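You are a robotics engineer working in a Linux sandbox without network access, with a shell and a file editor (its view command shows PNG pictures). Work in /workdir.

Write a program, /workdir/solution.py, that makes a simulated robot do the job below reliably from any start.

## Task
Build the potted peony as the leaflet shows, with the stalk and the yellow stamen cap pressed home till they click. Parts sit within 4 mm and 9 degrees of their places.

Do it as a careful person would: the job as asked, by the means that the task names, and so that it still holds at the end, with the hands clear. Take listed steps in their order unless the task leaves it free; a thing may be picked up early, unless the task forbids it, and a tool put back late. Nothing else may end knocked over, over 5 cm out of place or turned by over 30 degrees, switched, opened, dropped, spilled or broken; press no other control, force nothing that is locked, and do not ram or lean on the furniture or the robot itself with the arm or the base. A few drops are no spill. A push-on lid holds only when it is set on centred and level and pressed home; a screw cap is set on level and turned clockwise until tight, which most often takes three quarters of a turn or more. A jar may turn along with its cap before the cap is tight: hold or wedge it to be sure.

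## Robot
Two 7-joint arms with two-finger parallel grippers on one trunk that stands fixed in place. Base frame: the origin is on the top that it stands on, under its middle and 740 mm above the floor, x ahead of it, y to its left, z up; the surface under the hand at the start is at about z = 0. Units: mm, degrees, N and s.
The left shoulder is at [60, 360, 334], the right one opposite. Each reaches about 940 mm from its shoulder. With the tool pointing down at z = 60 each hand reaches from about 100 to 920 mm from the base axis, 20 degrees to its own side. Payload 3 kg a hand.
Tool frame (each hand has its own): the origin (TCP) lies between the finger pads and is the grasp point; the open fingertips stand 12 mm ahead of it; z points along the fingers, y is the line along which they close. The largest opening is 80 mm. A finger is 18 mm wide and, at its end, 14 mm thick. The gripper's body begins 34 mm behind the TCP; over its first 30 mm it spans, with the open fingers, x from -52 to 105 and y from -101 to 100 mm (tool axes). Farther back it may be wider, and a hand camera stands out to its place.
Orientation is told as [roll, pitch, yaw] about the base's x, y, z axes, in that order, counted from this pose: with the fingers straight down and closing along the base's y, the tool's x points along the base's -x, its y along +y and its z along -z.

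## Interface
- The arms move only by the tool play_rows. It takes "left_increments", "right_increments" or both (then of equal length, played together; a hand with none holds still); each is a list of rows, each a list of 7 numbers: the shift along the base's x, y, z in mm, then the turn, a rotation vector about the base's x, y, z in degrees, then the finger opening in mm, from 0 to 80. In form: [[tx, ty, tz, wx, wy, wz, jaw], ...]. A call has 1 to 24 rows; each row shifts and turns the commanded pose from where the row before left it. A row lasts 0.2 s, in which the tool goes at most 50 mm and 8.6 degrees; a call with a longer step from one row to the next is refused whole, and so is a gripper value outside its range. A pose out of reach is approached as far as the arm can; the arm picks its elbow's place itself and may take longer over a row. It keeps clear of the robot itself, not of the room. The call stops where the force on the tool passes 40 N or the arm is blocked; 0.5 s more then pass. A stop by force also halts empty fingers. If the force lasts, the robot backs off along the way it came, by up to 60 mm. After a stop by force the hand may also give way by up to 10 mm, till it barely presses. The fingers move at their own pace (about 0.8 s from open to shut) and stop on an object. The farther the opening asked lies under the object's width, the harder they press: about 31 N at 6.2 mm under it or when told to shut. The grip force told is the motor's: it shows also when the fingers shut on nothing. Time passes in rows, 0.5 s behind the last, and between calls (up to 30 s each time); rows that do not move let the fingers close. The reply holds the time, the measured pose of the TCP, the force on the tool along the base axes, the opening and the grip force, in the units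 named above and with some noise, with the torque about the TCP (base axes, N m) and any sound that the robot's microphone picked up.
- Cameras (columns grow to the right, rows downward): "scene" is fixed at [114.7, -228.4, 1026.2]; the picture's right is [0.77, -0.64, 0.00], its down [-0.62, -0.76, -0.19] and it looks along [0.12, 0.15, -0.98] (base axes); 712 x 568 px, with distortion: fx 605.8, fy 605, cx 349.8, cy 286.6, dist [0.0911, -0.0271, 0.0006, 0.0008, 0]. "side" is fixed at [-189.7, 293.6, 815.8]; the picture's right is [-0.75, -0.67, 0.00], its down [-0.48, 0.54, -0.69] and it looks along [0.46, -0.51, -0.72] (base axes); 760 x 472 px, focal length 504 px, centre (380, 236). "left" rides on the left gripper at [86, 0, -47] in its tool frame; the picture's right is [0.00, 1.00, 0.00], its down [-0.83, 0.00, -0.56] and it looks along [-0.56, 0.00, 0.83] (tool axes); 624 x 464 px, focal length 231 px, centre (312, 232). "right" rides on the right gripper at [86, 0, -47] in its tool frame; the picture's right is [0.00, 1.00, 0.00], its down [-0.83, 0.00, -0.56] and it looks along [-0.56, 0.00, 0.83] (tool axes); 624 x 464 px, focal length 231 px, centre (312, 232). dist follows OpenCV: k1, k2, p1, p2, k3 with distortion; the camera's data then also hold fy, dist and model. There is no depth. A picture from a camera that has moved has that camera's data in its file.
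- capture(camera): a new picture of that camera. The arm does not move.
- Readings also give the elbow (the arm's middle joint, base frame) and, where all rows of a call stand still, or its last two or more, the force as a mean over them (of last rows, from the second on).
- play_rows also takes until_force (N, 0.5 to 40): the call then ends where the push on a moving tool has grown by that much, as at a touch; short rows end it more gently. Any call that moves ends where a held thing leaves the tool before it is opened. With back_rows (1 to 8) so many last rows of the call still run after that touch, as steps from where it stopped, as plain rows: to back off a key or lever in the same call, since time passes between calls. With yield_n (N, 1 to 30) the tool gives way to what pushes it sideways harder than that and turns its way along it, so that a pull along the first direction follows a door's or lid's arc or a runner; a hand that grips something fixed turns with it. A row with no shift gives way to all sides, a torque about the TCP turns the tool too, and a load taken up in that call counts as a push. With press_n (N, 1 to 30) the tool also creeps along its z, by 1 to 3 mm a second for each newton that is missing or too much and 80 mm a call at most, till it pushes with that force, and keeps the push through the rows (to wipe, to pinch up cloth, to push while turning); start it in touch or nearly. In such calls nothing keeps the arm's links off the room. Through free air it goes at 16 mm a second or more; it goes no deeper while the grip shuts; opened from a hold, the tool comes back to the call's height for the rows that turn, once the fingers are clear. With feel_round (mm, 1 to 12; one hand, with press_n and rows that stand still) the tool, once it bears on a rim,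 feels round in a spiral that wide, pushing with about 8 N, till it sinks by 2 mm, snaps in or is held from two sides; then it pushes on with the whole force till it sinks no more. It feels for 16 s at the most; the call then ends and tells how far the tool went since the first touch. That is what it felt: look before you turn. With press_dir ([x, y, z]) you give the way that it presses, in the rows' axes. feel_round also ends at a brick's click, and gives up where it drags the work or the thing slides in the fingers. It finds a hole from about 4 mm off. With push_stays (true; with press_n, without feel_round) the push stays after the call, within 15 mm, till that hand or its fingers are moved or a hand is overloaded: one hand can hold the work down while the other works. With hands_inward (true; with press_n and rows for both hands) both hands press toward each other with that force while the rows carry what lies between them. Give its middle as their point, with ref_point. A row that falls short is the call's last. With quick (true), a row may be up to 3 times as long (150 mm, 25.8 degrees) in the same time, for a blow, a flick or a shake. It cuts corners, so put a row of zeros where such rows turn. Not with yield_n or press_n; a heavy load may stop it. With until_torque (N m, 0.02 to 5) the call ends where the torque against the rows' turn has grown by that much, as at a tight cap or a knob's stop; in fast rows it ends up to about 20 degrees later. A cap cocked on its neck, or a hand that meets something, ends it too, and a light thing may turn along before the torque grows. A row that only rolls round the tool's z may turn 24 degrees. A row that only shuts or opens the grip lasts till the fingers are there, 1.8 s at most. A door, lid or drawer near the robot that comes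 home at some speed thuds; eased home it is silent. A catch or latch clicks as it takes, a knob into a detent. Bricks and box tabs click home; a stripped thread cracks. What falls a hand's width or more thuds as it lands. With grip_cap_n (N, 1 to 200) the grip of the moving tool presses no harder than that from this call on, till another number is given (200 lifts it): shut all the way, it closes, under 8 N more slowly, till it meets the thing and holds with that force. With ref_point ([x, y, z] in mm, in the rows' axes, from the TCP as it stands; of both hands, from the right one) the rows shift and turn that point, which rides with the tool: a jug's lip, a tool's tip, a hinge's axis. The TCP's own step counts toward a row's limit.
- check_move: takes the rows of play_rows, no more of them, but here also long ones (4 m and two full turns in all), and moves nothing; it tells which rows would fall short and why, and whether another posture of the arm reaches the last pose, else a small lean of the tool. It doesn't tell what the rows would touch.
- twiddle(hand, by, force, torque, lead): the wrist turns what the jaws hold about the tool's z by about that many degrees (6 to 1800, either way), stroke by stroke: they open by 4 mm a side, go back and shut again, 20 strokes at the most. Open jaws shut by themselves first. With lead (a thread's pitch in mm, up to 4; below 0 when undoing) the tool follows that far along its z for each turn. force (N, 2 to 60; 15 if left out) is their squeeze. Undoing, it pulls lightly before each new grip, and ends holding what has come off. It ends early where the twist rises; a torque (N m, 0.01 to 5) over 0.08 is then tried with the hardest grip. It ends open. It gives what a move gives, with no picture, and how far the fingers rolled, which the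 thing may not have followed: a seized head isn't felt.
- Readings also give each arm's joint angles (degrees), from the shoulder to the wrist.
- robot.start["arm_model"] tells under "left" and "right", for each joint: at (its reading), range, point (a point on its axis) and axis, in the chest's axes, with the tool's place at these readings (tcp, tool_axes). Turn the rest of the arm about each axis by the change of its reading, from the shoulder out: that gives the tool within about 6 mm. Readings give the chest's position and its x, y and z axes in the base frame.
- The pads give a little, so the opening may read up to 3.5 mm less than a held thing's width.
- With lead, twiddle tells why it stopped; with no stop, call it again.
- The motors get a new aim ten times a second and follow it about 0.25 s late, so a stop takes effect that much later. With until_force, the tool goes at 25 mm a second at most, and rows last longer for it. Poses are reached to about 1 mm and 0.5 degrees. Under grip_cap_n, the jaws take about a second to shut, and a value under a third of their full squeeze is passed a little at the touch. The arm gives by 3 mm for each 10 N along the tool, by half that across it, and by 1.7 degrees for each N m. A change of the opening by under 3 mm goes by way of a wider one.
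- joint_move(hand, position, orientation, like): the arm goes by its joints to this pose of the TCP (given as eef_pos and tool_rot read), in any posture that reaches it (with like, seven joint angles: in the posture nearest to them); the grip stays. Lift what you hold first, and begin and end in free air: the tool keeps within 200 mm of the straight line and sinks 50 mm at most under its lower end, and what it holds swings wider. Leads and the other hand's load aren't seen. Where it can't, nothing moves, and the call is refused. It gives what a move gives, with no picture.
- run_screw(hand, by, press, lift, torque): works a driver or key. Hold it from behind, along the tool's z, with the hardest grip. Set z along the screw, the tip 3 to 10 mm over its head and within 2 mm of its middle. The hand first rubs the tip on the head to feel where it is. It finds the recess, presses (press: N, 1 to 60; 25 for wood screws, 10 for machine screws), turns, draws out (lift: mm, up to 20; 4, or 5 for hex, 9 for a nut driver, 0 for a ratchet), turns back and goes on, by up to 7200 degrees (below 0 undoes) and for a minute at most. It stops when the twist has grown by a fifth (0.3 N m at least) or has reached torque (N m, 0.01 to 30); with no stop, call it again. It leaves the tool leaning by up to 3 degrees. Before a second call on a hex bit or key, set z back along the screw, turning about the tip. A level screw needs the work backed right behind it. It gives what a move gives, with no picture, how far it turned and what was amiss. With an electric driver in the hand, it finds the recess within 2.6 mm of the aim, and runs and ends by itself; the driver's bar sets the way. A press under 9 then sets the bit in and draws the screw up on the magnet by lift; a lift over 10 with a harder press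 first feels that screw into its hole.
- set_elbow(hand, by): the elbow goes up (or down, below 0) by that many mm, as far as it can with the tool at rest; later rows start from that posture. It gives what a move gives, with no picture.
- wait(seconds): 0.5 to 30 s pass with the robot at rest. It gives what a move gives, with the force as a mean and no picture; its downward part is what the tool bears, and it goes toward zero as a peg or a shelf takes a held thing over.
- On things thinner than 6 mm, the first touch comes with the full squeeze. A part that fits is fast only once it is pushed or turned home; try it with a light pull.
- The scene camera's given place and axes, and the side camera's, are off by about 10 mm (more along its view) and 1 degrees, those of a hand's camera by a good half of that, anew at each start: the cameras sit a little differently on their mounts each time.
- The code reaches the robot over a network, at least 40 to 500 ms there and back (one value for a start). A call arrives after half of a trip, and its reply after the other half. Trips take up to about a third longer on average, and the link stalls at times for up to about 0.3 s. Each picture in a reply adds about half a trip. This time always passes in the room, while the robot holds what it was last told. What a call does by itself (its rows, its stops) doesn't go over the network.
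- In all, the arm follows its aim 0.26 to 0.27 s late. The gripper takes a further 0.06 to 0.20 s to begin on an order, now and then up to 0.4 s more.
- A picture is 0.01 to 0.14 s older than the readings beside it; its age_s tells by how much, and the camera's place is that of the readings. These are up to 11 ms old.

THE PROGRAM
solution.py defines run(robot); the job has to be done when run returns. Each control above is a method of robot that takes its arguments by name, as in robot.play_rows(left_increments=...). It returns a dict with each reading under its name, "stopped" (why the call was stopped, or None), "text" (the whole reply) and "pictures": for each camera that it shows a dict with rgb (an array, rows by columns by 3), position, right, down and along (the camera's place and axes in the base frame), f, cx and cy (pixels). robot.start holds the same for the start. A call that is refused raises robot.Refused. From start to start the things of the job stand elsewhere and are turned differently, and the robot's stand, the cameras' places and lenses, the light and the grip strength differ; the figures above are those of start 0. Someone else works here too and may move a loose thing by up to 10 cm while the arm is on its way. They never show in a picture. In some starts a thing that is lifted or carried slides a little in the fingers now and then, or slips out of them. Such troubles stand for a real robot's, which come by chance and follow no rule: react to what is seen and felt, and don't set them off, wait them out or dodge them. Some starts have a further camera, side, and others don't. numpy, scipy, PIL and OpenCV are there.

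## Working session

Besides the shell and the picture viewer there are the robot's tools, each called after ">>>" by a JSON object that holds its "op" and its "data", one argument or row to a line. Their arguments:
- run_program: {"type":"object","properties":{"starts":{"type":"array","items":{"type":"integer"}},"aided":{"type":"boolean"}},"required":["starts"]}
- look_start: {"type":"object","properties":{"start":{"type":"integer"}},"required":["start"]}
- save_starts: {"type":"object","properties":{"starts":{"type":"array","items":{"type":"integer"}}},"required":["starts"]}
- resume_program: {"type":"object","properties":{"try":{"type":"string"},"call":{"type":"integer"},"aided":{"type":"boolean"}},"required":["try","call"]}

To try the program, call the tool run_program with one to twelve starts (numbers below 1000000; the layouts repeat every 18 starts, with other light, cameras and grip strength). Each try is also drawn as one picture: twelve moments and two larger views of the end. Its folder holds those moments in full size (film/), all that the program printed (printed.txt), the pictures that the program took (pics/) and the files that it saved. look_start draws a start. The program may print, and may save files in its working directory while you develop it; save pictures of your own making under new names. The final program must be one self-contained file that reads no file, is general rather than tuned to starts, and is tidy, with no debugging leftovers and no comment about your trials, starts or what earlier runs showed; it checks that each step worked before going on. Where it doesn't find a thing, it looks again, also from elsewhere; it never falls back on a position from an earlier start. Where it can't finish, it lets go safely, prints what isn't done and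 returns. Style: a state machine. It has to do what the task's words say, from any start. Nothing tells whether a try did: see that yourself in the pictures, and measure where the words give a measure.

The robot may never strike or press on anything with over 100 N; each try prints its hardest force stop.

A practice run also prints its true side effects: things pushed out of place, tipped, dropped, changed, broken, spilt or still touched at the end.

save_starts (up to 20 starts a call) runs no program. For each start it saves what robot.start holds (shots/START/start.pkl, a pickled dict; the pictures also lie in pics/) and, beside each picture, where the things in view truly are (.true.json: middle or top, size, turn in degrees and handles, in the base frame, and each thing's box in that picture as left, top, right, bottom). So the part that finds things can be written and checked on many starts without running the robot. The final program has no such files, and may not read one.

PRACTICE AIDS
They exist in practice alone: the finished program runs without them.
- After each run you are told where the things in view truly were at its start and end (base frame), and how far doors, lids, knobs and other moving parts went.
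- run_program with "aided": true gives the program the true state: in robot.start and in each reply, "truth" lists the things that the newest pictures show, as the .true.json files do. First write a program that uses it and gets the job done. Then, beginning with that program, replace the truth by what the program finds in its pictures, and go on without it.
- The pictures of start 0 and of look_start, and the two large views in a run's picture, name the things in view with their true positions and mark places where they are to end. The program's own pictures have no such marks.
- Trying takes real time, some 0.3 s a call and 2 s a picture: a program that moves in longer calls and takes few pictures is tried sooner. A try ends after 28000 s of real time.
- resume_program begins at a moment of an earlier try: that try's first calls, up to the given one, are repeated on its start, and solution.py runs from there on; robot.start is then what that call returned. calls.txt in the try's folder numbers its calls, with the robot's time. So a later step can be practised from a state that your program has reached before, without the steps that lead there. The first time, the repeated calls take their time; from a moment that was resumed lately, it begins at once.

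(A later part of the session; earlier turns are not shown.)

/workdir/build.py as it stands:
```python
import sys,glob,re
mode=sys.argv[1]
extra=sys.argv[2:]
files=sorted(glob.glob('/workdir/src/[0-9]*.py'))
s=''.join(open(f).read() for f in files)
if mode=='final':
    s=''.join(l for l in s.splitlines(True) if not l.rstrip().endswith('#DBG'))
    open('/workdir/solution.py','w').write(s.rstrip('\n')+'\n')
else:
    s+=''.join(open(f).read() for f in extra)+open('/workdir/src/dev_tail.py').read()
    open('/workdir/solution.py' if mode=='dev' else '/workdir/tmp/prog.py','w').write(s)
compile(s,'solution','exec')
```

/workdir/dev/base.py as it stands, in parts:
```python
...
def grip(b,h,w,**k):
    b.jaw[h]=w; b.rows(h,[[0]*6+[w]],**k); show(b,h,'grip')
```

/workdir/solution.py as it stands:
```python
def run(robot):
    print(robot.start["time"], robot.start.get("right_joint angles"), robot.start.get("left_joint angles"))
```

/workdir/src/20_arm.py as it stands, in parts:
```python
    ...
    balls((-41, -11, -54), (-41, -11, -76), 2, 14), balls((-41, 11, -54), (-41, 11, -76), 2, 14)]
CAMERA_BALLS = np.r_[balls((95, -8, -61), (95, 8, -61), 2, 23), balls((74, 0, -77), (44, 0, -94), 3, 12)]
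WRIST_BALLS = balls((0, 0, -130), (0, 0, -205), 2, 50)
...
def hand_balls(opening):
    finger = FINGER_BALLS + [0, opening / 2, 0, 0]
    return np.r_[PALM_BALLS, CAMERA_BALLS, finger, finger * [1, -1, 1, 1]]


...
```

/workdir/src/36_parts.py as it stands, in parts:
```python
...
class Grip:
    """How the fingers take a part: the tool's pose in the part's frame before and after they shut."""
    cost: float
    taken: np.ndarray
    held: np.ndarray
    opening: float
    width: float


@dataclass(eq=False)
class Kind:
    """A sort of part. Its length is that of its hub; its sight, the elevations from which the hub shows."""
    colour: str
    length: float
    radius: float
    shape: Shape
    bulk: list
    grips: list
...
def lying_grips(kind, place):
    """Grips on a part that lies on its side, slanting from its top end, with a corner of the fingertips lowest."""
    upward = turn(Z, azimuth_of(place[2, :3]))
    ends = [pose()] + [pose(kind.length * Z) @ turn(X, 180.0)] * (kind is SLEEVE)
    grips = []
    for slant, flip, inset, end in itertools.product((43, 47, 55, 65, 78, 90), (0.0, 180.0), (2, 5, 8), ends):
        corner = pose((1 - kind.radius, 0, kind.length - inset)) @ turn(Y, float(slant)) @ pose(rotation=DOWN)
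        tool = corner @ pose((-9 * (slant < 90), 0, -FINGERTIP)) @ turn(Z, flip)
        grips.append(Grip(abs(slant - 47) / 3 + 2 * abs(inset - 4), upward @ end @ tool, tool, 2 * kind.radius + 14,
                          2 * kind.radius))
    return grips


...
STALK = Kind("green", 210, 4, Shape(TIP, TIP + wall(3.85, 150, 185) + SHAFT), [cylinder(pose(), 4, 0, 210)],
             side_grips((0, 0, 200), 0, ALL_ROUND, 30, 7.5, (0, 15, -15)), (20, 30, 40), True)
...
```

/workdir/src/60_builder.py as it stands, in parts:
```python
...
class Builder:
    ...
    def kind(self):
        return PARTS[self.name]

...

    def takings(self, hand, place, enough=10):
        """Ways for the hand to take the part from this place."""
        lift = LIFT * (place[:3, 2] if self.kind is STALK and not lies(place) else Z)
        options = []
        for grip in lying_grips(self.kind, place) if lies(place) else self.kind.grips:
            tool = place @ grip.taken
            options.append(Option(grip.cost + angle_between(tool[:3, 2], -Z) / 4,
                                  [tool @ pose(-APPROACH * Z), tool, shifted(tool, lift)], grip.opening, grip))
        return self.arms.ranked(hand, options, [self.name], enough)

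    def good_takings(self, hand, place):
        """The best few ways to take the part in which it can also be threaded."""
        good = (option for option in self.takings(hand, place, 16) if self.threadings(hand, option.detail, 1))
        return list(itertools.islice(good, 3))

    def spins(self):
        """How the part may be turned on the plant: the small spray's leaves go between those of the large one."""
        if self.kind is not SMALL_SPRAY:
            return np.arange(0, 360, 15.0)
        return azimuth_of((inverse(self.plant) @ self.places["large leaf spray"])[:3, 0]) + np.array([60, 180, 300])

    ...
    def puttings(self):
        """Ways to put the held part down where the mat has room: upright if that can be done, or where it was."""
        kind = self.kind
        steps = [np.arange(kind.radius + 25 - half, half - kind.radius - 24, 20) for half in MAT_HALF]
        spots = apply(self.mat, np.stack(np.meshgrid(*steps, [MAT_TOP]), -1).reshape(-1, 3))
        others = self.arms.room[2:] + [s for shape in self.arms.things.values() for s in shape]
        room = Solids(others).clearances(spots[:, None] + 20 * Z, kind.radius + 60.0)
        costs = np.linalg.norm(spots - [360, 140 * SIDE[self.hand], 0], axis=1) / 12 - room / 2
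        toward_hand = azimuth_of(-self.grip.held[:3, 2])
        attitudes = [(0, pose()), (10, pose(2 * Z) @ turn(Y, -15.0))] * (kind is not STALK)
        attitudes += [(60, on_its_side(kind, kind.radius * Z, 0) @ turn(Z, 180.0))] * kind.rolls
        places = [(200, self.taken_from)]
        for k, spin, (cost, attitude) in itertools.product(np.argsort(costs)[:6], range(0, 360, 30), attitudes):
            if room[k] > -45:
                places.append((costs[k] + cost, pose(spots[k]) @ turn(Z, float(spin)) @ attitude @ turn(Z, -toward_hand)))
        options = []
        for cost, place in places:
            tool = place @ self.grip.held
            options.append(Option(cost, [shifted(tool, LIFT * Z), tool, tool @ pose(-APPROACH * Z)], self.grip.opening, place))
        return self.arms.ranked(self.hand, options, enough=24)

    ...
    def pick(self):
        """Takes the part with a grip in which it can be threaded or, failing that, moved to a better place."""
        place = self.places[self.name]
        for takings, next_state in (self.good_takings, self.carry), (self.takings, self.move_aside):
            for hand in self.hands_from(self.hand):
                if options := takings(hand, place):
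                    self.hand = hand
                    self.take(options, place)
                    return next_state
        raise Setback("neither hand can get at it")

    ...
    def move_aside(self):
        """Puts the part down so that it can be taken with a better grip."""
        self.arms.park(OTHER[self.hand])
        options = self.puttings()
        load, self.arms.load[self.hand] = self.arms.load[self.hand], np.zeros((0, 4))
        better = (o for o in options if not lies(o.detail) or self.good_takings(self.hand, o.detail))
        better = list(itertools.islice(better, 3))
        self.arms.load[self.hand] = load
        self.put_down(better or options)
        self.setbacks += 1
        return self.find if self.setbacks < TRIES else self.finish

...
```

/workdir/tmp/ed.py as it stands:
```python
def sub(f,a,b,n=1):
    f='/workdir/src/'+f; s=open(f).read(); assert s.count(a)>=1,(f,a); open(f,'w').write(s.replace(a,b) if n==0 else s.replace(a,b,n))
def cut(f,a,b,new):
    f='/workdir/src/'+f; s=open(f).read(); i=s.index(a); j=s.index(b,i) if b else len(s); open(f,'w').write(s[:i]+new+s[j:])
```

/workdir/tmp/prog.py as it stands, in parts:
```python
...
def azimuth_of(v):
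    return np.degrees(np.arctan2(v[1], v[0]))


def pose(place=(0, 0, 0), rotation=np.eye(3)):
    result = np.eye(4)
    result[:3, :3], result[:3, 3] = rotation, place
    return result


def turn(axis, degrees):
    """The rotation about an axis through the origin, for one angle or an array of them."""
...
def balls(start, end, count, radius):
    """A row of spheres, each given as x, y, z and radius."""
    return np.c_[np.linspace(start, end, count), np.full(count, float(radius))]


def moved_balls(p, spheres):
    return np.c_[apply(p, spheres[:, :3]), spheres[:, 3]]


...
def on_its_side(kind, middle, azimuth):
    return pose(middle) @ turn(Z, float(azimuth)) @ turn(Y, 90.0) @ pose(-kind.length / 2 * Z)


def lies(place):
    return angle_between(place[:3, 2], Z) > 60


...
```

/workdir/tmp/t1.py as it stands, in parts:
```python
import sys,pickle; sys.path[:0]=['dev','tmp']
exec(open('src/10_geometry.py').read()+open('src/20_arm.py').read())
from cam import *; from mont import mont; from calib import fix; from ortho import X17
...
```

```bash
cd /workdir && cat src/30_camera.py src/34_outline.py src/50_survey.py
```

```text
# ---------------------------------------------------------------------------------------------------- hand cameras

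PALM_ROWS = 28
FAINT = 0.035
LENS = pose((86, 0, -47), turn(Y, -34.15)[:3, :3] @ np.array([Y, -X, Z]).T)


class Picture:
    """A picture of a hand camera. The camera's pose has x to the right, y down and z along the view."""

    def __init__(self, hand, data, mount_error, tool, blockers):
        self.hand, self.rgb, self.focal, self.tool, self.blockers = hand, data["rgb"], data["f"], tool, blockers
        self.centre = np.array([data["cx"], data["cy"]]) - 0.5
        self.camera = tool @ LENS @ mount_error

    @property
    def eye(self):
        return self.camera[:3, 3]

    def project(self, points):
        local = apply(inverse(self.camera), points)
        return local[..., :2] / np.maximum(local[..., 2:], 1e-3) * self.focal + self.centre

    def rays(self, pixels):
        return np.c_[(pixels - self.centre) / self.focal, np.ones(len(pixels))]

    @cached_property
    def free_range(self):
        """How far the view is free of the robot, at every third pixel."""
        rows, columns = np.mgrid[1:self.rgb.shape[0]:3, 1:self.rgb.shape[1]:3]
        rays = unit(self.rays(np.c_[columns.ravel(), rows.ravel()])) @ self.camera[:3, :3].T
        ranges = free_ranges(self.eye, rays, self.blockers).reshape(rows.shape).astype(np.float32)
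        ranges[rows > self.rgb.shape[0] - PALM_ROWS] = 0
        ranges[[0, -1]] = ranges[:, [0, -1]] = 0
        return cv2.erode(ranges, np.ones((2, 2)))

    def shows(self, points):
        return np.linalg.norm(points - self.eye, axis=-1) < sample(self.free_range, (self.project(points) - 1) / 3)

    def chroma(self):
        """The logarithms of red and of blue over green."""
        logs = np.log(cv2.GaussianBlur(self.rgb.astype(np.float32), (0, 0), 0.8) + 6)
        return logs[..., [0, 2]] - logs[..., [1]]

    @cached_property
    def slopes(self):
        """How fast each colour changes to the right and downward, for the brightness there."""
        smooth = cv2.GaussianBlur(self.rgb.astype(np.float32), (0, 0), 0.7)
        level = 8 * (cv2.GaussianBlur(smooth.mean(2), (0, 0), 2)[..., None] + 25)
        return [cv2.Sobel(smooth, -1, dx, 1 - dx) / level for dx in (1, 0)]

    @cached_property
    def edges(self):
        """Cosine and sine of twice the direction across the edge at each pixel; near nought where there is none."""
        dx, dy = self.slopes
        xx, yy, xy = (dx * dx).sum(2), (dy * dy).sum(2), (dx * dy).sum(2)
        around = cv2.GaussianBlur(xx + yy, (0, 0), 1.5)
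        return np.dstack([xx - yy, 2 * xy]) / (0.6 * (xx + yy) + 0.4 * around + FAINT ** 2)[..., None]

    @cached_property
    def wide_edges(self):
        return 2 * cv2.GaussianBlur(self.edges, (0, 0), 2.5)


def free_ranges(eye, rays, blockers):
    """How far each ray of unit length goes before it meets one of the spheres."""
    offsets = blockers[:, :3] - eye
    along = rays @ offsets.T
    inside = blockers[:, 3] ** 2 - (offsets ** 2).sum(1) + along ** 2
    return np.where((inside > 0) & (along > 0), along - np.sqrt(np.abs(inside)), FAR).min(-1, initial=FAR)


def sample(image, pixels):
    flat = np.reshape(pixels, (-1, 2)).astype(np.float32)
    padded = np.resize(flat, (len(flat) // 1024 + 1, 1024, 2))
    values = cv2.remap(image, padded, None, cv2.INTER_LINEAR, borderMode=cv2.BORDER_REPLICATE)
    return values.reshape((-1,) + image.shape[2:])[:len(flat)].reshape(np.shape(pixels)[:-1] + image.shape[2:])


def viewing_pose(eye, target, roll, lift):
    """The tool pose that puts the camera at the eye, with the target so many degrees over the picture's middle."""
    camera = with_axis(pose(eye, DOWN) @ turn(Z, 90.0), np.subtract(target, eye))
    return camera @ turn(Z, -float(roll)) @ turn(X, -float(lift)) @ inverse(LENS)


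def matched_features(pictures):
    """Rays, each in its camera's axes, to the features that pairs of pictures share, and the pairs' numbers."""
    sift = cv2.SIFT_create(900, contrastThreshold=0.02, enable_precise_upscale=True)
    found = [sift.detectAndCompute(cv2.cvtColor(p.rgb, cv2.COLOR_RGB2GRAY), None) for p in pictures]
    pairs, first, second = [], [], []
    for i, j in itertools.combinations(range(len(pictures)), 2):
        if min(len(found[i][0]), len(found[j][0])) < 2:
            continue
        for best, runner_up in cv2.BFMatcher().knnMatch(found[i][1], found[j][1], k=2):
            a, b = found[i][0][best.queryIdx].pt, found[j][0][best.trainIdx].pt
            if best.distance < 0.7 * runner_up.distance and np.hypot(a[0] - b[0], a[1] - b[1]) > 4:
                pairs.append((i, j))
                first.append(pictures[i].rays(np.array([a]))[0])
                second.append(pictures[j].rays(np.array([b]))[0])
    return np.array(pairs), np.array(first), np.array(second)


def calibrate(pictures):
    """How far each camera sits off its stated place: the errors that make the rays to shared features meet."""
    pairs, first, second = matched_features(pictures)
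    if len(pairs) < 200:
        raise Setback("too few features to calibrate the cameras")

    def errors(x):
        return {hand: pose(v[:3], Rotation.from_rotvec(v[3:] / 100).as_matrix())
                for hand, v in zip(HANDS, x.reshape(2, 6))}

    def misses(x):
        cameras = np.array([p.tool @ LENS @ errors(x)[p.hand] for p in pictures])
        a, b = cameras[pairs[:, 0]], cameras[pairs[:, 1]]
        ray_a, ray_b = np.einsum("nij,nj->ni", a[:, :3, :3], first), np.einsum("nij,nj->ni", b[:, :3, :3], second)
        baseline = b[:, :3, 3] - a[:, :3, 3]
        line_a = np.einsum("nji,nj->ni", a[:, :3, :2], np.cross(baseline, ray_b))
        line_b = np.einsum("nji,nj->ni", b[:, :3, :2], np.cross(baseline, ray_a))
        scale = np.sqrt((line_a ** 2).sum(1) + (line_b ** 2).sum(1))
        return pictures[0].focal * (np.cross(baseline, ray_a) * ray_b).sum(1) / scale

    x = np.zeros(12)
    for tolerance in 3, 1, 0.3:
        x = least_squares(misses, x, loss="cauchy", f_scale=tolerance).x
    dbg("calibration", len(pairs), (np.abs(misses(x)) < 0.5).mean(), x)  #DBG
    if (np.abs(misses(x)) < 0.7).mean() < 0.35:
        raise Setback("the cameras' pictures do not agree")
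    return errors(x)


# ---------------------------------------------------------------------------------------------------- outlines

SPACING = 1.3


@dataclass
class Outline:
    """Points on a part's edges, in the part's frame.

    A point shows if one of its two faces is turned to the camera. One with a side lies on the left or right
    silhouette of a round wall. The slack tells how far the true edge may lie off the point.
    """
    points: np.ndarray
    tangents: np.ndarray
    faces: np.ndarray
    sides: np.ndarray
    slack: np.ndarray

    def __add__(self, other):
        return Outline(*[np.concatenate(pair) for pair in zip(vars(self).values(), vars(other).values())])

    def seen(self, picture, poses):
        """For each pose: the points, their pixels, the direction across the edge there, and which of them show."""
        rotations, places = poses[:, :3, :3], poses[:, None, :3, 3]
        eye = (picture.eye - places) @ rotations
        grazing = self.points[:, 0] / np.hypot(eye[..., 0], eye[..., 1])
        round_by = np.arctan2(eye[..., 1], eye[..., 0]) + self.sides * np.arccos(np.clip(grazing, -1, 1))
        on_wall = heading(np.degrees(round_by)) * self.points[:, :1] + self.points * Z
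        local = np.where(self.sides[:, None] == 0, self.points, on_wall)
        points = local @ rotations.transpose(0, 2, 1) + places
        pixels = picture.project(points)
        along = picture.project(points + 0.1 * self.tangents @ rotations.transpose(0, 2, 1)) - pixels
        across = along[..., ::-1] * [1, -1] / (np.linalg.norm(along, axis=-1, keepdims=True) + 1e-9)
        facing = np.einsum("pni,nki->pnk", unit(eye - local), self.faces).max(-1) > 0.08
        return points, pixels, across, np.where(self.sides == 0, facing, grazing < 0.5) & picture.shows(points)


def rim(radius, z, face, outward=True, slack=0.15):
    """A round edge of an end face that looks up (1) or down (-1); an outward one also shows from the side."""
    radial = circle(1, 0, min(60, int(2 * np.pi * radius / SPACING)))
    end = np.tile(face * Z, (len(radial), 1))
    return Outline(radius * radial + z * Z, np.cross(Z, radial), np.stack([end, radial if outward else end], 1),
                   np.zeros(len(radial)), np.full(len(radial), slack))


def wall(radius, bottom, top, slack=0.15):
    heights = np.linspace(bottom + 1, top - 1, min(30, int((top - bottom) / SPACING))).repeat(2)
    count = len(heights)
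    return Outline(radius * X + heights[:, None] * Z, np.tile(Z, (count, 1)), np.zeros((count, 2, 3)),
                   np.resize([1, -1], count), np.full(count, slack))


def tube(radius, bore, bottom, top):
    return (rim(radius, top, 1) + rim(bore, top, 1, False) + wall(radius, bottom, top)
            + rim(radius, bottom, -1) + rim(bore, bottom, -1, False))


def leaves(margin, count, slack=0.3):
    """Leaves all round, the first along x, from points on one margin of it."""
    curve = CubicSpline(np.linspace(0, 1, len(margin)), margin)
    shares = np.linspace(0.08, 0.95, int(margin[-1][0] / 4) + 3)
    copies = [turn(Z, 360 * k / count)[:3, :3] * [1, side, 1] for k in range(count) for side in (1, -1)]
    points = np.concatenate([curve(shares) @ c.T for c in copies])
    return Outline(points, np.concatenate([unit(curve(shares, 1)) @ c.T for c in copies]),
                   np.tile([Z, -Z], (len(points), 1, 1)), np.zeros(len(points)), np.full(len(points), slack))


def doubled(across):
    return np.stack([across[..., 0] ** 2 - across[..., 1] ** 2, 2 * across[..., 0] * across[..., 1]], -1)


def agreement(outline, pictures, poses, wide=False):
    """How well edges in the pictures run along the outline at each pose: the sum, and over how many points."""
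    total, count = 0, 0
    for picture in pictures:
        _, pixels, across, shown = outline.seen(picture, poses)
        likeness = (sample(picture.wide_edges if wide else picture.edges, pixels) * doubled(across)).sum(-1)
        total, count = total + (likeness * shown).sum(1), count + shown.sum(1)
    return total, count


def best_shift(outline, pictures, guess, reach):
    """The guess shifted, within the reach along each axis, to where the outline fits best, and its merit."""
    shifts = np.stack(np.meshgrid(*[np.linspace(-r, r, 2 * int(r / 0.7) + 1) for r in reach]), -1).reshape(-1, 3)
    pivot, merits = apply(guess, outline.points[0] * Z), np.zeros(len(shifts))
    for picture in pictures:
        _, pixels, across, shown = [a[0] for a in outline.seen(picture, guess[None])]
        if not shown.any():
            continue
        moves = np.clip(picture.project(pivot + shifts) - picture.project(pivot), -100, 100)
        corner, start = np.floor(pixels[shown].min(0)), np.floor(moves.min(0))
        spots = np.round(pixels[shown] - corner).astype(int)
        stencil = np.zeros((*(spots.max(0)[::-1] + 1), 2), np.float32)
        np.add.at(stencil, (spots[:, 1], spots[:, 0]), doubled(across[shown]))
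        size = (spots.max(0) + moves.max(0) - start).astype(int) + 3
        window = cv2.warpAffine(picture.edges, np.c_[np.eye(2), -corner - start], tuple(size))
        merits += sample(cv2.matchTemplate(window, stencil, cv2.TM_CCORR), moves - start) - 0.3 * shown.sum()
    return merits.max(), shifted(guess, shifts[merits.argmax()])


def turned_about(p, pivot, rotations):
    """The pose turned about a point on its z, by each of the rotations in its own axes."""
    return p @ pose(pivot * Z) @ rotations @ pose(-pivot * Z)


def leanings(most, step):
    """Rotations that lean z in all directions, by up to so many degrees."""
    return np.array([pose()] + [turn(heading(azimuth), float(step * k)) for k in range(1, int(most / step) + 1)
                                for azimuth in np.arange(6 * k) * 60 / k])


def refine(outline, pictures, guess, firmness):
    """The pose that lays the outline on the nearest edges; its axis stays within about so many degrees."""
    found, steps = guess, np.arange(-5, 5.1, 0.5)
    for width in 2.5, 2, 1.5, 1.2, 1, 1, 1:
        pivot = apply(found, outline.points[0] * Z)
        axis = np.outer(found[:3, 2], found[:3, 2])
        terms = [np.eye(3, 6) * 0.3, np.c_[np.zeros((3, 3)), (np.eye(3) - axis) * 57 / firmness + 5 * axis]]
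        misses = [np.zeros(3), np.cross(found[:3, 2], guess[:3, 2]) * 57 / firmness]
        for picture in pictures:
            points, pixels, across, shown = [a[0] for a in outline.seen(picture, found[None])]
            points, pixels, across = points[shown], pixels[shown], across[shown]
            lines = pixels[:, None] + steps[:, None] * across[:, None]
            dx, dy = [sample(slope, lines) * across[:, None, [k]] for k, slope in enumerate(picture.slopes)]
            strength = np.linalg.norm(dx + dy, axis=-1)
            before, peak, after = strength[:, :-2], strength[:, 1:-1], strength[:, 2:]
            offsets = steps[1:-1] + 0.25 * (after - before) / np.maximum(2 * peak - before - after, 1e-6)
            rates = np.stack([((picture.project(points + 0.01 * way) - pixels) * across).sum(1) * 100
                              for way in np.eye(3)], 1)
            slack = np.hypot(outline.slack[shown] * np.linalg.norm(rates, axis=1), 0.3)[:, None]
            trust = ((peak >= before) & (peak > after)) * peak ** 2 / (peak ** 2 + FAINT ** 2) \
                * np.exp(-0.5 * (offsets / (2 * width * slack)) ** 2)
            pick = np.arange(len(points)), trust.argmax(1)
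            weights = np.sqrt(trust[pick]) / slack[:, 0] / 3
            terms.append(np.c_[rates, np.cross(points - pivot, rates)] * weights[:, None])
            misses.append(offsets[pick] * weights)
        step = np.linalg.lstsq(np.concatenate(terms), np.concatenate(misses), rcond=None)[0]
        found = pose(pivot + step[:3], Rotation.from_rotvec(step[3:]).as_matrix()) @ pose(-pivot) @ found
    return found


@dataclass(eq=False)
class Shape:
    """What a thing is known by in a picture: a small core, and all its edges, which repeat so often round its axis."""
    core: Outline
    whole: Outline
    folds: int = 0

    def swing(self, pictures, guess):
        """The guess leant and spun about its core to where the far edges fit best."""
        spins = turn(Z, np.arange(0, 360 / self.folds, 3.0) if self.folds else np.zeros(1))
        rotations = (leanings(12, 3)[:, None] @ spins).reshape(-1, 4, 4)
        poses = turned_about(guess, self.core.points[0, 2], rotations)
        total, count = agreement(self.whole, pictures, poses, wide=True)
        return poses[np.argmax(total - 0.2 * count)]

    def fit(self, pictures, guesses, reach, firmness=15):
        """The pose near one of the guesses that the pictures bear out, or None."""
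        placed = sorted((best_shift(self.core, pictures, guess, reach) for guess in guesses), key=lambda p: -p[0])
        poses = [refine(self.core, pictures, p, min(firmness, 5)) for _, p in placed[:4]]
        if self.whole is not self.core:
            poses = [refine(self.whole, pictures, self.swing(pictures, p), firmness) for p in poses]
        total, count = agreement(self.whole, pictures, np.array(poses))
        best = poses[np.argmax(total - 0.3 * count)]
        total, count = np.array([agreement(self.core, [picture], best[None]) for picture in pictures])[..., 0].T
        dbg_fit(self, pictures, poses, best, total, count)  #DBG
        return best if (total >= 0.4 * count).all() and total.sum() > 0.5 * count.sum() and count.min() >= 10 else None

    def still_at(self, picture, place):
        """Whether the picture gives no cause to doubt that the thing is at this place."""
        nearest = best_shift(self.whole, [picture], place, (2, 2, 0))[1]
        total, count = agreement(self.whole, [picture], nearest[None])
        dbg("  still at", total / np.maximum(count, 1), count, nearest[:3, 3] - place[:3, 3])  #DBG
        return count[0] < 25 or total[0] > 0.3 * count[0]


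# ---------------------------------------------------------------------------------------------------- the overview

def table_grid(step, height):
    xs, ys = np.arange(-40, 760, step), np.arange(-620, 620, step)
    return np.stack(np.broadcast_arrays(xs[:, None], ys[None, :], float(height)), -1)


def middle_of(layers):
    """The median over the pictures that show a place; NaN where none does."""
    ordered, count = np.sort(layers, 0), np.isfinite(layers).sum(0)
    return np.take_along_axis(ordered, np.maximum(count - 1, 0)[None] // 2, 0)[0]


def chroma_at(picture, points):
    """The picture's chroma at the points; NaN where it does not show them."""
    return np.where(picture.shows(points)[..., None], sample(picture.chroma(), picture.project(points)), np.nan)


def find_mat(pictures):
    """The pose of the blue-grey mat's middle on the wooden table."""
    step = 2.5
    grid = table_grid(step, MAT_TOP)
    blueness = np.clip(middle_of(np.array([chroma_at(p, grid) @ [-1, 1] for p in pictures])), -0.55, 0.1)
    blueness = np.nan_to_num(blueness - np.nanmean(blueness)).astype(np.float32)
    offsets = np.stack(np.broadcast_arrays(np.arange(-76, 77)[:, None], np.arange(-128, 129)[None, :], 0), -1) * step
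    best = 0, None
    for yaw in np.arange(-6, 6.1, 1.0):
        beyond = (np.abs(apply(turn(Z, -yaw), offsets))[..., :2] - MAT_HALF).max(-1)
        kernel = (-np.clip(beyond / step, -1, 1) * (np.abs(beyond) < 15)).astype(np.float32)
        score = cv2.filter2D(blueness, -1, 2 * kernel / np.abs(kernel).sum(), borderType=cv2.BORDER_CONSTANT)
        if score.max() > best[0]:
            best = score.max(), pose(grid[np.unravel_index(score.argmax(), score.shape)] * [1, 1, 0]) @ turn(Z, yaw)
    dbg("mat", best[0], best[1], azimuth_of(best[1][:3, 0]))  #DBG
    if best[0] < 0.08:
        raise Setback("the mat is not to be seen")
    return best[1]


def overviews(eye, target, roll):
    """Views of the target from about this eye, with about this roll."""
    return [Option(abs(twist) / 3 + rise / 4 + lift / 4, [viewing_pose(eye + rise * Z, target, roll + twist, lift)])
            for twist in (0, -20, 20, -45, 45, -80, 80) for rise in (0, 50) for lift in (0, 20)]


def first_views(hand):
    return overviews(np.array([400, 230 * SIDE[hand], 440]), np.array([310, 80 * SIDE[hand], 0]), 0)


# Eye and target for the left hand in the mat's frame, and the camera's roll; the right hand's are mirrored.
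TABLE_VIEWS = [((-110, 210, 400), (-120, 230, 0), 0), ((-120, 50, 400), (-150, 50, 0), -25),
               ((70, 250, 400), (80, 250, 0), 25), ((60, 60, 400), (60, 60, 0), -20)]
LEAFLET_VIEWS = [((40, 90, 330), (230, 20, 130), 0), ((130, 0, 380), (210, 0, 100), -75),
                 ((60, 200, 340), (220, 40, 120), 80), ((150, 110, 390), (200, 30, 90), 150)]


def survey_views(hand, mat, views):
    mirror = np.array([1, SIDE[hand], 1])
    return [overviews(apply(mat, eye * mirror), apply(mat, target * mirror), roll * SIDE[hand])
            for eye, target, roll in views]


# Chroma less that of the mat, which takes out the cast of the camera and the light.
COLOURS = {"ground": [(0, 0), (0.23, -0.27), (0.1, -0.07), (-0.8, 0)], "green": [(-0.25, -0.57)], "pale": [(0.28, 0)],
           "pink": [(0.6, 0.14), (1.05, 0.22)], "yellow": [(0.27, -1.0)]}
MAP_STEP = 2.0


def mat_chroma(pictures, mat):
    points = apply(mat, np.stack(np.meshgrid(*[np.arange(-h, h, 8) for h in MAT_HALF], [MAT_TOP]), -1).reshape(-1, 3))
    return np.nanmedian([chroma_at(picture, points) for picture in pictures], (0, 1))


def colour_maps(pictures, casts, height, screens):
    """The table from above, in a plane at this height: how much of each colour each place has in most pictures."""
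    grid, shares = table_grid(MAP_STEP, height), {colour: [] for colour in COLOURS}
    for picture in pictures:
        chroma = (chroma_at(picture, grid) - casts[picture.hand]).astype(np.float32)
        rays = grid[::3, ::3] - picture.eye
        hidden = free_ranges(picture.eye, unit(rays), screens) < np.linalg.norm(rays, axis=-1)
        hidden |= angle_between(rays, -Z) > 58
        chroma[cv2.resize(hidden.astype(np.uint8), chroma.shape[1::-1]) > 0] = np.nan
        nearness = {colour: sum(((chroma[..., 0] - red) ** 2 + (chroma[..., 1] - blue) ** 2 + 0.002) ** -2
                                for red, blue in samples) for colour, samples in COLOURS.items()}
        for colour in COLOURS:
            shares[colour].append(nearness[colour] / sum(nearness.values()))
    return {colour: np.nan_to_num(middle_of(np.array(layers))) for colour, layers in shares.items()}


def spot(kind, maps, taken):
    """Where, outside of the solids, the part's footprint stands out best: its pose on the table, or None."""
    grid, share = table_grid(MAP_STEP, 20), maps[kind.colour].copy()
    marked = share > 0.02
    share[marked] *= Solids(taken).clearances(grid[marked][:, None], 0.0) > 1
    half = int(max(kind.radius, kind.length / 2) / MAP_STEP) + 12
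    span = np.arange(-half, half + 1) * MAP_STEP
    offsets = np.stack(np.broadcast_arrays(span[:, None], span, 0.0), -1)
    best, margin = (0.45 if kind.radius > 40 else 0.28, None), 8 if kind.rolls else 4
    spins = np.arange(0, 360 / kind.shape.folds, 8.0) if kind.shape.folds else [0.0]
    for spin in np.arange(0, 180, 2.5) if kind is STALK else spins:
        beyond = kind.footprint(apply(turn(Z, -spin), offsets))
        inside, around = beyond < -1, (beyond > margin) & (beyond < margin + 8)
        score = cv2.filter2D(share, -1, inside / inside.sum() - around / around.sum(), borderType=cv2.BORDER_CONSTANT)
        if score.max() > best[0]:
            place = grid[np.unravel_index(score.argmax(), score.shape)]
            best = score.max(), pose((*place[:2], MAT_TOP / 2)) @ turn(Z, spin)
    dbg("  spot", kind.colour, kind.radius, best[0], best[1] if best[1] is None else best[1][:2, 3])  #DBG
    return best[1]


def on_its_side(kind, middle, azimuth):
    return pose(middle) @ turn(Z, float(azimuth)) @ turn(Y, 90.0) @ pose(-kind.length / 2 * Z)


def lies(place):
    return angle_between(place[:3, 2], Z) > 60


def resting_poses(kind, place):
    """Guesses at how a part seen there may rest: upright, leaning, or on its side."""
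    x, y, _ = kind.middle(place)
    if kind is STALK:
        return [place] + [on_its_side(kind, (x, y, 10), azimuth_of(-place[:3, 2]))] * int(lies(place))
    upright = turned_about(pose((x, y, MAT_TOP / 2)), kind.shape.core.points[0, 2], leanings(12 if kind is POT else 48, 12))
    return list(upright) + [on_its_side(kind, (x, y, 12), azimuth) for azimuth in range(0, 360, 15)] * kind.rolls


# ---------------------------------------------------------------------------------------------------- close views

EYE_TO_TOOL = [(abs(lift - 20) / 5, turn(Z, float(roll)) @ turn(X, -float(lift)) @ inverse(LENS))
               for roll in range(0, 360, 30) for lift in (12, 28)]


def eyes_round(centre, elevations, ranges=(125, 165, 205)):
    """Places for the camera all round the centre, each with a cost."""
    middle = elevations[len(elevations) // 2]
    return [((distance - ranges[0]) / 4 + abs(elevation - middle) / 3, centre + distance * heading(azimuth, elevation))
            for azimuth in range(0, 360, 20) for elevation in elevations for distance in ranges]


def apart_from(picture, centre, eyes):
    """The eyes from which the centre is seen across the way that the picture shows it, the squarest cheapest."""
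    angles = angle_between(np.array([eye for _, eye in eyes]) - centre, picture.eye - centre)
    return [(cost + max(0, 55 - angle, angle - 120) / 1.5, eye) for (cost, eye), angle in zip(eyes, angles) if angle > 30]


def seek_plant(pictures, plant, height):
    """Where the plant, built up to this height, may have been moved to: the pose that suits the pictures best."""
    outline = POT.shape.whole + wall(40, 25, 45, 1.0)
    if height > SOCKET_FLOOR:
        outline += stalk_tip(TIP_HEIGHT, TIP_HEIGHT - height)
    steps = np.arange(-112, 113, 3.5)
    poses = np.array([shifted(plant, (x, y, 0)) for x in steps for y in steps if np.hypot(x, y) < 114])
    total, count = agreement(outline, pictures, poses, wide=True)
    best = np.argmax(total - 0.2 * count)
    dbg("  plant sought", total[best] / max(count[best], 1), count[best], poses[best])  #DBG
    return poses[best] if total[best] > 0.4 * count[best] + 10 else plant


def line_is_free(eye, point, solids, from_point=12):
    reach = np.linalg.norm(eye - point)
    return solids.clearances(point + np.arange(from_point, reach, 4)[:, None] * unit(eye - point), 0.0) > 1.5


def views_from(eyes, target):
    options = []
    for cost, eye in eyes:
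        camera = with_axis(pose(eye, DOWN), target - eye)
        options += [Option(cost + extra, [camera @ to_tool]) for extra, to_tool in EYE_TO_TOOL]
    return options
```

```bash
cd /workdir && cat src/dev_tail.py tmp/fake2.py tmp/scene.py tmp/t23.py tmp/lib.py tmp/moves.py
```

```text
# ---- development only
import pickle, time, os
np.set_printoptions(suppress=True, precision=2, linewidth=200)
_state = {"n": 0, "robot": None, "truth": {}}


def _fmt(a):
    if isinstance(a, (float, np.floating)): return "%.2f" % a
    if isinstance(a, np.ndarray) and a.shape == (4, 4): return "%s z%s" % (np.round(a[:3, 3], 1), np.array2string(a[:3, 2], precision=3))
    return str(a)


def dbg(*a):
    r = _state["robot"]
    print("[%s c%s]" % (r.time if r else "", r.calls if r else ""), *[_fmt(x) for x in a], flush=True)


def dbg_picture(p):
    _state["n"] += 1
    p.number = _state["n"]
    r = _state["robot"]
    if r is None or not r.save: return
    d = {k: v for k, v in p.__dict__.items() if k != "rgb"}
    d["png"] = cv2.imencode(".png", p.rgb)[1]
    d["truth"] = r.truth
    pickle.dump(d, open("p%03d.pkl" % p.number, "wb"))


def dbg_dump(tag, **k):
    r = _state["robot"]
    if r is None or not r.save: return
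    _state["d"] = _state.get("d", 0) + 1
    k["tag"] = tag
    if "pictures" in k:
        k["cameras"] = [p.camera for p in k["pictures"]]
        k["pictures"] = [p.number for p in k["pictures"]]
    k["truth"] = list(_state["truth"].values())
    pickle.dump(k, open("d%03d.pkl" % _state["d"], "wb"))


def dbg_joints(hand, goal, got):
    if np.abs(goal - got).max() > 5: dbg("joints off", hand, goal, got - goal)


class Spy:
    def __init__(s, robot, save=True):
        s.r, s.start, s.Refused, s.time, s.calls, s.truth, s.save = robot, robot.start, robot.Refused, 0, 0, robot.start.get("truth"), save
        s.keep(s.truth)

    def keep(s, truth):
        seen = {}
        for t in truth or []:
            seen.setdefault(t["name"], []).append(t)
        for n, ts in seen.items():
            for t in ts:
                key = (n, tuple(t["centre"])) if n in ("stem sleeve", "folded teal t-shirt") else n
                _state["truth"][key] = t

    def __getattr__(s, name):
        def call(**k):
            s.calls += 1
            o = getattr(s.r, name)(**k)
            s.time = o.get("time", s.time)
            if name == "capture": s.truth = o.get("truth"); s.keep(s.truth)
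            if o.get("heard"): dbg("heard", o["heard"])
            if o.get("stopped") and "as much as was asked" not in o["stopped"]: dbg("STOPPED", name, o["stopped"][:110], o.get("hardest press of base, trunk or arm so far"))
            return o
        return call


_run = run


def run(robot):
    _state["robot"] = Spy(robot)
    t = time.process_time()
    try:
        _run(_state["robot"])
    finally:
        dbg("cpu", time.process_time() - t, "pictures", _state["n"])


def dbg_fit(shape, pictures, poses, best, total, count):
    _state["fit"] = (total / np.maximum(count, 1), count)
    if _state["robot"] is not None:
        t, c = agreement(shape.whole, pictures, np.array(poses))
        dbg("  fit", [p.number for p in pictures], total / np.maximum(count, 1), count, (t - .3 * c).round(), best)


TRUE_NAMES = {"pot": "weighted pot", "stalk": "flower stalk", "lower sleeve": "stem sleeve", "upper sleeve": "stem sleeve"}


def dbg_state(b, state):
    dbg(state.__name__, b.todo[:1], b.hand, "cpu %.0f" % time.process_time())


def dbg_aim(b, pictures, part, found, plant):
    dbg_dump("aim", pictures=pictures, name=b.name, guess=part, found=found, plant=plant, plant_guess=b.plant, tool=b.arms.tool(b.hand))
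    dbg("  eyes", [(round(azimuth_of(p.eye - part[:3, 3])), round(np.linalg.norm(p.eye - part[:3, 3]))) for p in pictures])
    if found is not None:
        h = inverse(found) @ b.arms.tool(b.hand); g = b.grip.held
        dbg("  in hand", inverse(b.arms.tool(b.hand))[:3, :3] @ (found[:3, 3] - part[:3, 3]), "tilt", angle_between(found[:3, 2], part[:3, 2]),
            "tcp r,h", np.hypot(*h[:2, 3]), h[2, 3], "lean", angle_between(h[:3, 2], -Z), "was", angle_between(g[:3, 2], -Z))
    if plant is not None:
        dbg("  plant", apply(plant, 246 * Z) - apply(b.plant, 246 * Z), apply(plant, 246 * Z))
"""planning test: kinematic robot, vision replaced by the truth"""
import sys,pickle,time,numpy as np,glob,json
sys.path.insert(0,'/workdir/tmp')
from fake import make
P={}; exec(open('/workdir/tmp/prog.py').read(),P); globals().update({k:v for k,v in P.items() if not k.startswith('__')})
def truth(s):
    tr=[]
    for g in sorted(glob.glob(f'/workdir/shots/{s}/pics/*.true.json')):
        t=json.load(open(g))
        for x in (t if isinstance(t,list) else t['things']):
            if not any(y['name']==x['name'] and y['centre']==x['centre'] for y in tr): tr.append(x)
    return tr
def go(s,verbose):
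    f=make(P,s); tr=truth(s); st=(np.array([t for t in tr if t['name']=='leaflet'][0]['centre'])-[260,0,0]); mat=pose((st[0],st[1],0))
    T={}
    for n,k in PARTS.items():
        c=[t for t in tr if t['name']==TRUE_NAMES.get(n,n)]
        if not c: print('missing',n); t=dict(centre=[st[0],st[1]-200 if 'upper' in n else st[1]+150,0],yaw=0,tilt=0,foot_top_z=[8,0],name=n)
        else: t=c[-1 if 'upper' in n else 0]
        if 'upper' in n and len(c)<2: print('one sleeve')
        p=np.array(t['centre'],float)
        if 'spray' in n: p-=heading(t['yaw'])*(17 if 'large' in n else 12)
        if t['tilt']<5: T[n]=pose((*p[:2],t['foot_top_z'][0]))@turn(Z,float(t['yaw']))
        else:
            q=apply(inverse(mat),p)[:2]; e=np.abs(q)-MAT_HALF; ax=e.argmax(); out=np.eye(3)[ax]*np.sign(q[ax])
            R=turn(np.cross(Z,out),float(t['tilt']))@turn(Z,float(t['yaw'])); h={'pot':33}.get(n,k.length/2 if k.rolls else 7 if n=='calyx' else 10 if 'spray' in n else 14)
            if t['tilt']>80: p[2]=k.radius
            T[n]=pose(p)@R@pose(-h*Z)
    P['find_mat']=lambda p:mat; P['calibrate']=lambda p:dict.fromkeys(HANDS,np.eye(4)); P['mat_chroma']=lambda p,m:0
    P['_state']['robot']=spy=Spy(f,save=False); b=Builder(spy); log=[]
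    if not verbose: P['dbg']=lambda *a:log.append(a)
    def stock(pictures,names):
        for n in names: b.remember(n,T[n],7)
    b.take_stock=stock
    def fit(self,pictures,guesses,reach,firm=15):
        if sys._getframe(1).f_code.co_name=='find':
            if b.setbacks and (b.name=='pot' or b.taken_from is T[b.name]): T[b.name]=b.places[b.name] if lies(b.places[b.name]) else with_axis(b.places[b.name],Z); print('   now at',b.name,T[b.name][:3,3],T[b.name][:3,2])
            return T[b.name]
        vis=[self.core.seen(p,guesses[21 if len(guesses)==49 else 0][None])[3].mean().round(2).item() for p in pictures]
        if min(vis)<.3: print('   low vis',b.name,sys._getframe(1).f_code.co_name,vis)
        return guesses[21] if len(guesses)==49 else guesses[0]
    Shape.fit=fit; Shape.still_at=lambda *a:True
    b.holds_part=lambda:b.grip is not None; b.arms.heard_click=lambda:True
    op=b.arms.opening; b.arms.opening=lambda h:b.grip.width if b.grip and h==b.hand and b.arms.jaws[h]==0 else op(h)
    rec=b.recover
    def recover():
        if b.setbacks>=5 and not b.grip and not b.released:
            print('   SKIP',b.name,T[b.name][:3,3].round(),'from pot',(T[b.name][:2,3]-b.plant[:2,3]).round(),'tilt',tilt_of(T[b.name]).round(),'mat',mat[:2,3]); b.remember(b.name,b.plant@pose(seat_height(b.name)*Z)); return b.next_part
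        return rec()
    b.recover=recover
    def pr(*a):
        if a!=getattr(pr,'last',0): print('   ',*a,[x[0] for x in log if x[0] in dir(b)][-1:])
        pr.last=a
    if not verbose: P['print']=pr
    t=time.process_time(); print('== start',s,'pot',T['pot'][:2,3]); b.run(); print('   calls',spy.calls,'cpu %.0f'%(time.process_time()-t),'noroute',sum(a[0]=='no route' for a in log),'depths',[round(a[1]) for a in log if a[0]=='  threaded'],'lean',[round(a[4]) for a in log if a[0]=='  shut'],flush=True)
for s in sys.argv[2:]: go(int(s),sys.argv[1]=='v')
"""a builder in a made-up state, on the kinematic stand-in"""
import sys,time,numpy as np
sys.path.insert(0,'/workdir/tmp')
from fake import make
P={}; exec(open('/workdir/tmp/prog.py').read(),P); globals().update({k:v for k,v in P.items() if not k.startswith('__')})
def scene(name,pot,mat=(365,0)):
    f=make(P,17); P['_state']['robot']=spy=Spy(f,save=False); b=Builder(spy); b.mat=pose((*mat,0)); b.casts={1:1}
    b.arms.room=table_and_mat(b.mat)+furniture(b.mat)
    b.todo=list(PARTS)[list(PARTS).index(name):]
    b.remember('pot',pose(pot))
    for n in b.built[1:]: b.remember(n,b.plant@pose(seat_height(n)*Z))
    for h in HANDS: b.arms.park(h)
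    return b
exec(open('/workdir/tmp/scene.py').read())
b=scene('stamen cap',(345,0,8)); b.hand='right'
place=on_its_side(CAP,(350,-165,16),210); b.remember(b.name,place); b.taken_from=place
G=lying_grips(CAP,place)
ok=b.takings('right',place,100); print(len(G),len(ok))
for o in ok:
    g=o.detail; t=time.time()
    if abs(g.held[2,3]-0)<99 and g.cost%1<9:
        ins=round(20-apply(g.held,(0,0,FINGERTIP))[2],1)
        th=b.threadings('right',g,1); b.hold(g); b.forget(b.name); pu=b.puttings(); b.grip=None; b.arms.load['right']=np.zeros((0,4)); b.remember(b.name,place)
        print('slant %.0f camera up %d tipdepth %.1f'%(angle_between(g.held[:3,2],-Z),g.held[2,0]>0,ins),'thread',len(th),'upright',sum(not lies(p.detail) for p in pu),'%.1fs'%(time.time()-t))
import sys,glob,pickle,time,subprocess
sys.path[:0]=['/workdir/tmp']
from mont import mont
exec(''.join(open(f).read() for f in sorted(glob.glob('/workdir/src/[0-9]*.py')))+'\nif "run" not in globals(): run=None\n'+open('/workdir/src/dev_tail.py').read())
def pic(run,n,camera=None):
    d=pickle.load(open(f'{run}/p{n:03d}.pkl','rb')); p=Picture.__new__(Picture); p.__dict__.update(d); p.rgb=cv2.imdecode(d['png'],1)
    if camera is not None: p.camera=camera
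    return p
def dumps(pattern,tag):
    for run in sorted(glob.glob('/workdir/runs/'+pattern)):
        for f in sorted(glob.glob(run+'/d[0-9]*.pkl')):
            d=pickle.load(open(f,'rb'))
            if d['tag']==tag:
                d['pictures']=[pic(run,n,c) for n,c in zip(d['pictures'],d['cameras'])]; d['run']=run.split('/')[-1]; d['file']=f.split('/')[-1][:-4]; yield d
def label(im,t):
    im=np.ascontiguousarray(im); cv2.putText(im,t,(3,13),0,.42,(0,255,255),1); return im
def zoom(p,X,half=22,size=240,gamma=.7):
    uv=p.project(np.array(X,float)); r=half*p.focal/apply(inverse(p.camera),X)[2]
    M=np.array([[2*r/size,0,uv[0]-r],[0,2*r/size,uv[1]-r]])
    im=cv2.warpAffine(p.rgb[:,:,::-1],M,(size,size),flags=cv2.INTER_CUBIC|cv2.WARP_INVERSE_MAP)
    return (255*(im/255.)**gamma).astype(np.uint8),(lambda q:(q-uv+r)*size/(2*r))
def save(ims,cols,name='a'): cv2.imwrite(f'/workdir/tmp/{name}.png',mont(ims,cols))
def overlay(p,outline,P,half=22,size=240,X=None,text=''):
    X=apply(P,outline.points[0]*Z) if X is None else X
    im,m=zoom(p,X,half,size); im=np.ascontiguousarray(im)
    _,px,_,sh=outline.seen(p,P[None])
    for q in m(px[0][sh[0]]): cv2.circle(im,(int(q[0]*4),int(q[1]*4)),3,(255,0,255) if outline.__dict__.get('c') is None else (0,255,255),-1,shift=2)
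    return label(im,text)
def tpose(t,h):
    c=np.array(t['centre'],float)
    if 'spray' in t['name']: c-=heading(t['yaw'])*(17 if 'large' in t['name'] else 12)
    c[2]=t['foot_top_z'][0]
    return pose(c)@turn(Z,float(t['yaw']))
import sys,glob,pickle,numpy as np
for run in sorted(glob.glob('/workdir/runs/'+sys.argv[1])):
    last={}; out=[]
    for f in sorted(glob.glob(run+'/p[0-9]*.pkl')):
        d=pickle.load(open(f,'rb')); n=int(f[-7:-4])
        for t in d['truth'] or []:
            if 'shirt' in t['name'] or t['name'] in('leaflet','peony board'): continue
            c=np.array(t['centre']); L=last.setdefault(t['name'],[])
            if not any(np.linalg.norm(c-x)<4 for x in L):
                if len(L)>=(2 if t['name']=='stem sleeve' else 1) and c[2]<60: out.append((n,t['name'],[x.tolist() for x in L if x[2]<60],c.tolist(),t['tilt'],d['tool'][:3,3].round().tolist()))
                L.append(c)
    print(run[-12:]); [print('   ',*o) for o in out]
```

```bash
cd /workdir && cat > tmp/e1.py <<'EOF'
exec(open('/workdir/tmp/ed.py').read())
sub('20_arm.py','balls((95, -8, -61), (95, 8, -61), 2, 23)','balls((95, -8, -64), (95, 8, -64), 2, 21.5)')
sub('36_parts.py','''    opening: float
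    width: float

''','''    opening: float
    width: float

    def standing(self, lean):
        """The part's pose with its foot on the ground, leaning so far that the hand, on the side of +x, rises."""
        return pose(lean / 7 * Z) @ turn(Y, -float(lean)) @ turn(Z, -azimuth_of(-self.held[:3, 2]))

    def can_stand_it(self):
        spheres = moved_balls(self.standing(15) @ self.held, hand_balls(self.opening))
        return (spheres[:, 2] - spheres[:, 3]).min() > 1

''')
sub('36_parts.py','(43, 47, 55, 65, 78, 90)','(43, 47, 55, 61, 66, 78, 90)')
sub('60_builder.py','''    def takings(self, hand, place, enough=10):
        """Ways for the hand to take the part from this place."""
''','''    def takings(self, hand, place, enough=10, suits=None):
        """Ways for the hand to take the part from this place, with any grip or with one that suits."""
''')
sub('60_builder.py','for grip in lying_grips(self.kind, place) if lies(place) else self.kind.grips:','for grip in filter(suits, lying_grips(self.kind, place) if lies(place) else self.kind.grips):')
sub('60_builder.py','''    def spins(self):''','''    def righting_takings(self, hand, place):
        """Ways to take a lying part in which it can be stood upright."""
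        return self.takings(hand, place, 4, Grip.can_stand_it) if lies(place) and self.kind is not STALK else []

    def spins(self):''')
sub('60_builder.py','''        toward_hand = azimuth_of(-self.grip.held[:3, 2])
        attitudes = [(0, pose()), (10, pose(2 * Z) @ turn(Y, -15.0))] * (kind is not STALK)
        attitudes += [(60, on_its_side(kind, kind.radius * Z, 0) @ turn(Z, 180.0))] * kind.rolls
''','''        attitudes = [(lean, self.grip.standing(lean)) for lean in (0, 8, 15)] * (kind is not STALK)
        attitudes += [(60, on_its_side(kind, kind.radius * Z, 0) @ turn(Z, 180.0) @ self.grip.standing(0))] * kind.rolls
''')
sub('60_builder.py',' @ attitude @ turn(Z, -toward_hand)))',' @ attitude))')
sub('60_builder.py','''        for takings, next_state in (self.good_takings, self.carry), (self.takings, self.move_aside):
''','''        for takings in self.good_takings, self.righting_takings, self.takings:
''')
sub('60_builder.py','''                    return next_state
''','''                    return self.carry if takings == self.good_takings else self.move_aside
''')
sub('60_builder.py','''        better = (o for o in options if not lies(o.detail) or self.good_takings(self.hand, o.detail))
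''','''        better = (o for o in options if not lies(o.detail) or self.righting_takings(self.hand, o.detail)
                  or self.good_takings(self.hand, o.detail))
''')
EOF
python3 tmp/e1.py && python3 build.py lib && export OMP_NUM_THREADS=1 && (timeout 500 python3 -u tmp/fake2.py q 0 9 15 > tmp/f_a.txt 2>&1 & timeout 500 python3 -u tmp/fake2.py q 10 12 7 2 > tmp/f_b.txt 2>&1; wait); cut -c1-200 tmp/f_a.txt tmp/f_b.txt | head -70
```

```text
== start 0 pot [ 264. -161.]
   low vis lower sleeve aim [0.49, 0.18]
fake: rows fell short [  85.   -1.  -17.  140.  148.   28. -158.]
    small petal ring: no free way for the arm ['find']
   SKIP small petal ring [  81. -156.    0.] from pot [-183.    5.] tilt 0.0 mat [315. -50.]
   now at stamen cap [368.   134.34  16.  ] [-0.5   0.87  0.  ]
   now at stamen cap [343.   143.    10.14] [-0. -0.  1.]
    The peony is built. ['finish']
   calls 587 cpu 170 noroute 26 depths [29, 35, 35, 35, 35, 35, 35, 25, 7] lean [0, 0, 28, 0, 24, 0, 31, 26, 0, 43, 0]
== start 9 pot [345.   0.]
    small petal ring: no free way for the arm ['carry']
   now at stamen cap [ 353.   -167.     10.14] [-0.  0.  1.]
    The peony is built. ['finish']
   calls 572 cpu 72 noroute 3 depths [29, 35, 35, 35, 35, 35, 35, 25, 18, 7] lean [0, 0, 15, 0, 15, 15, 31, 26, 0, 24, 15]
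== start 15 pot [297. -67.]
    stamen cap: neither hand can get at it ['pick']
   SKIP stamen cap [211. -41.   8.] from pot [-86.  26.] tilt 90.0 mat [365.   0.]
    The peony is built. ['finish']
   calls 542 cpu 51 noroute 0 depths [29, 35, 35, 35, 35, 35, 35, 25, 18] lean [0, 0, 0, 11, 0, 0, 31, 26, 15]
== start 10 pot [201.16   7.  ]
   now at pot [177.67  15.55   4.  ] [0. 0. 1.]
fake: rows fell short [ 34.   6. -14. 167. -56.  26. -16.]
    small leaf spray: no free way for the arm ['check']
   now at small leaf spray [225.92 186.03   8.  ] [0. 0. 1.]
    upper sleeve: no free way for the arm ['check']
    calyx: no free way for the arm ['check']
    medium petal ring: no free way for the arm ['check']
    The peony is built. ['finish']
   calls 604 cpu 85 noroute 6 depths [29, 35, 35, 35, 35, 35, 35, 35, 25, 18, 7] lean [0, 0, 24, 0, 0, 0, 0, 31, 26, 0, 0]
== start 12 pot [265. -97.]
    small petal ring: neither hand can get at it ['pick']
   SKIP small petal ring [ 216. -233.    5.] from pot [ -49. -136.] tilt 36.0 mat [366. -91.]
    The peony is built. ['finish']
   calls 525 cpu 68 noroute 0 depths [29, 35, 25, 35, 35, 35, 35, 25, 7] lean [0, 0, 0, 0, 0, 15, 31, 26, 0]
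== start 7 pot [220.98 -67.  ]
   now at pot [245.07 -46.79   4.  ] [0. 0. 1.]
    lower sleeve: no free way for the arm ['check']
    The peony is built. ['finish']
   calls 530 cpu 56 noroute 1 depths [29, 35, 35, 35, 35, 35, 35, 25, 18, 7] lean [0, 0, 0, 8, 0, 0, 31, 26, 15, 15]
== start 2 pot [345.   0.]
    The peony is built. ['finish']
   calls 531 cpu 54 noroute 1 depths [29, 35, 35, 35, 35, 35, 35, 25, 18, 7] lean [0, 0, 15, 15, 0, 15, 31, 12, 0, 0]
```

```bash
cd /workdir && python3 build.py dev
```

```text
(no output)
```

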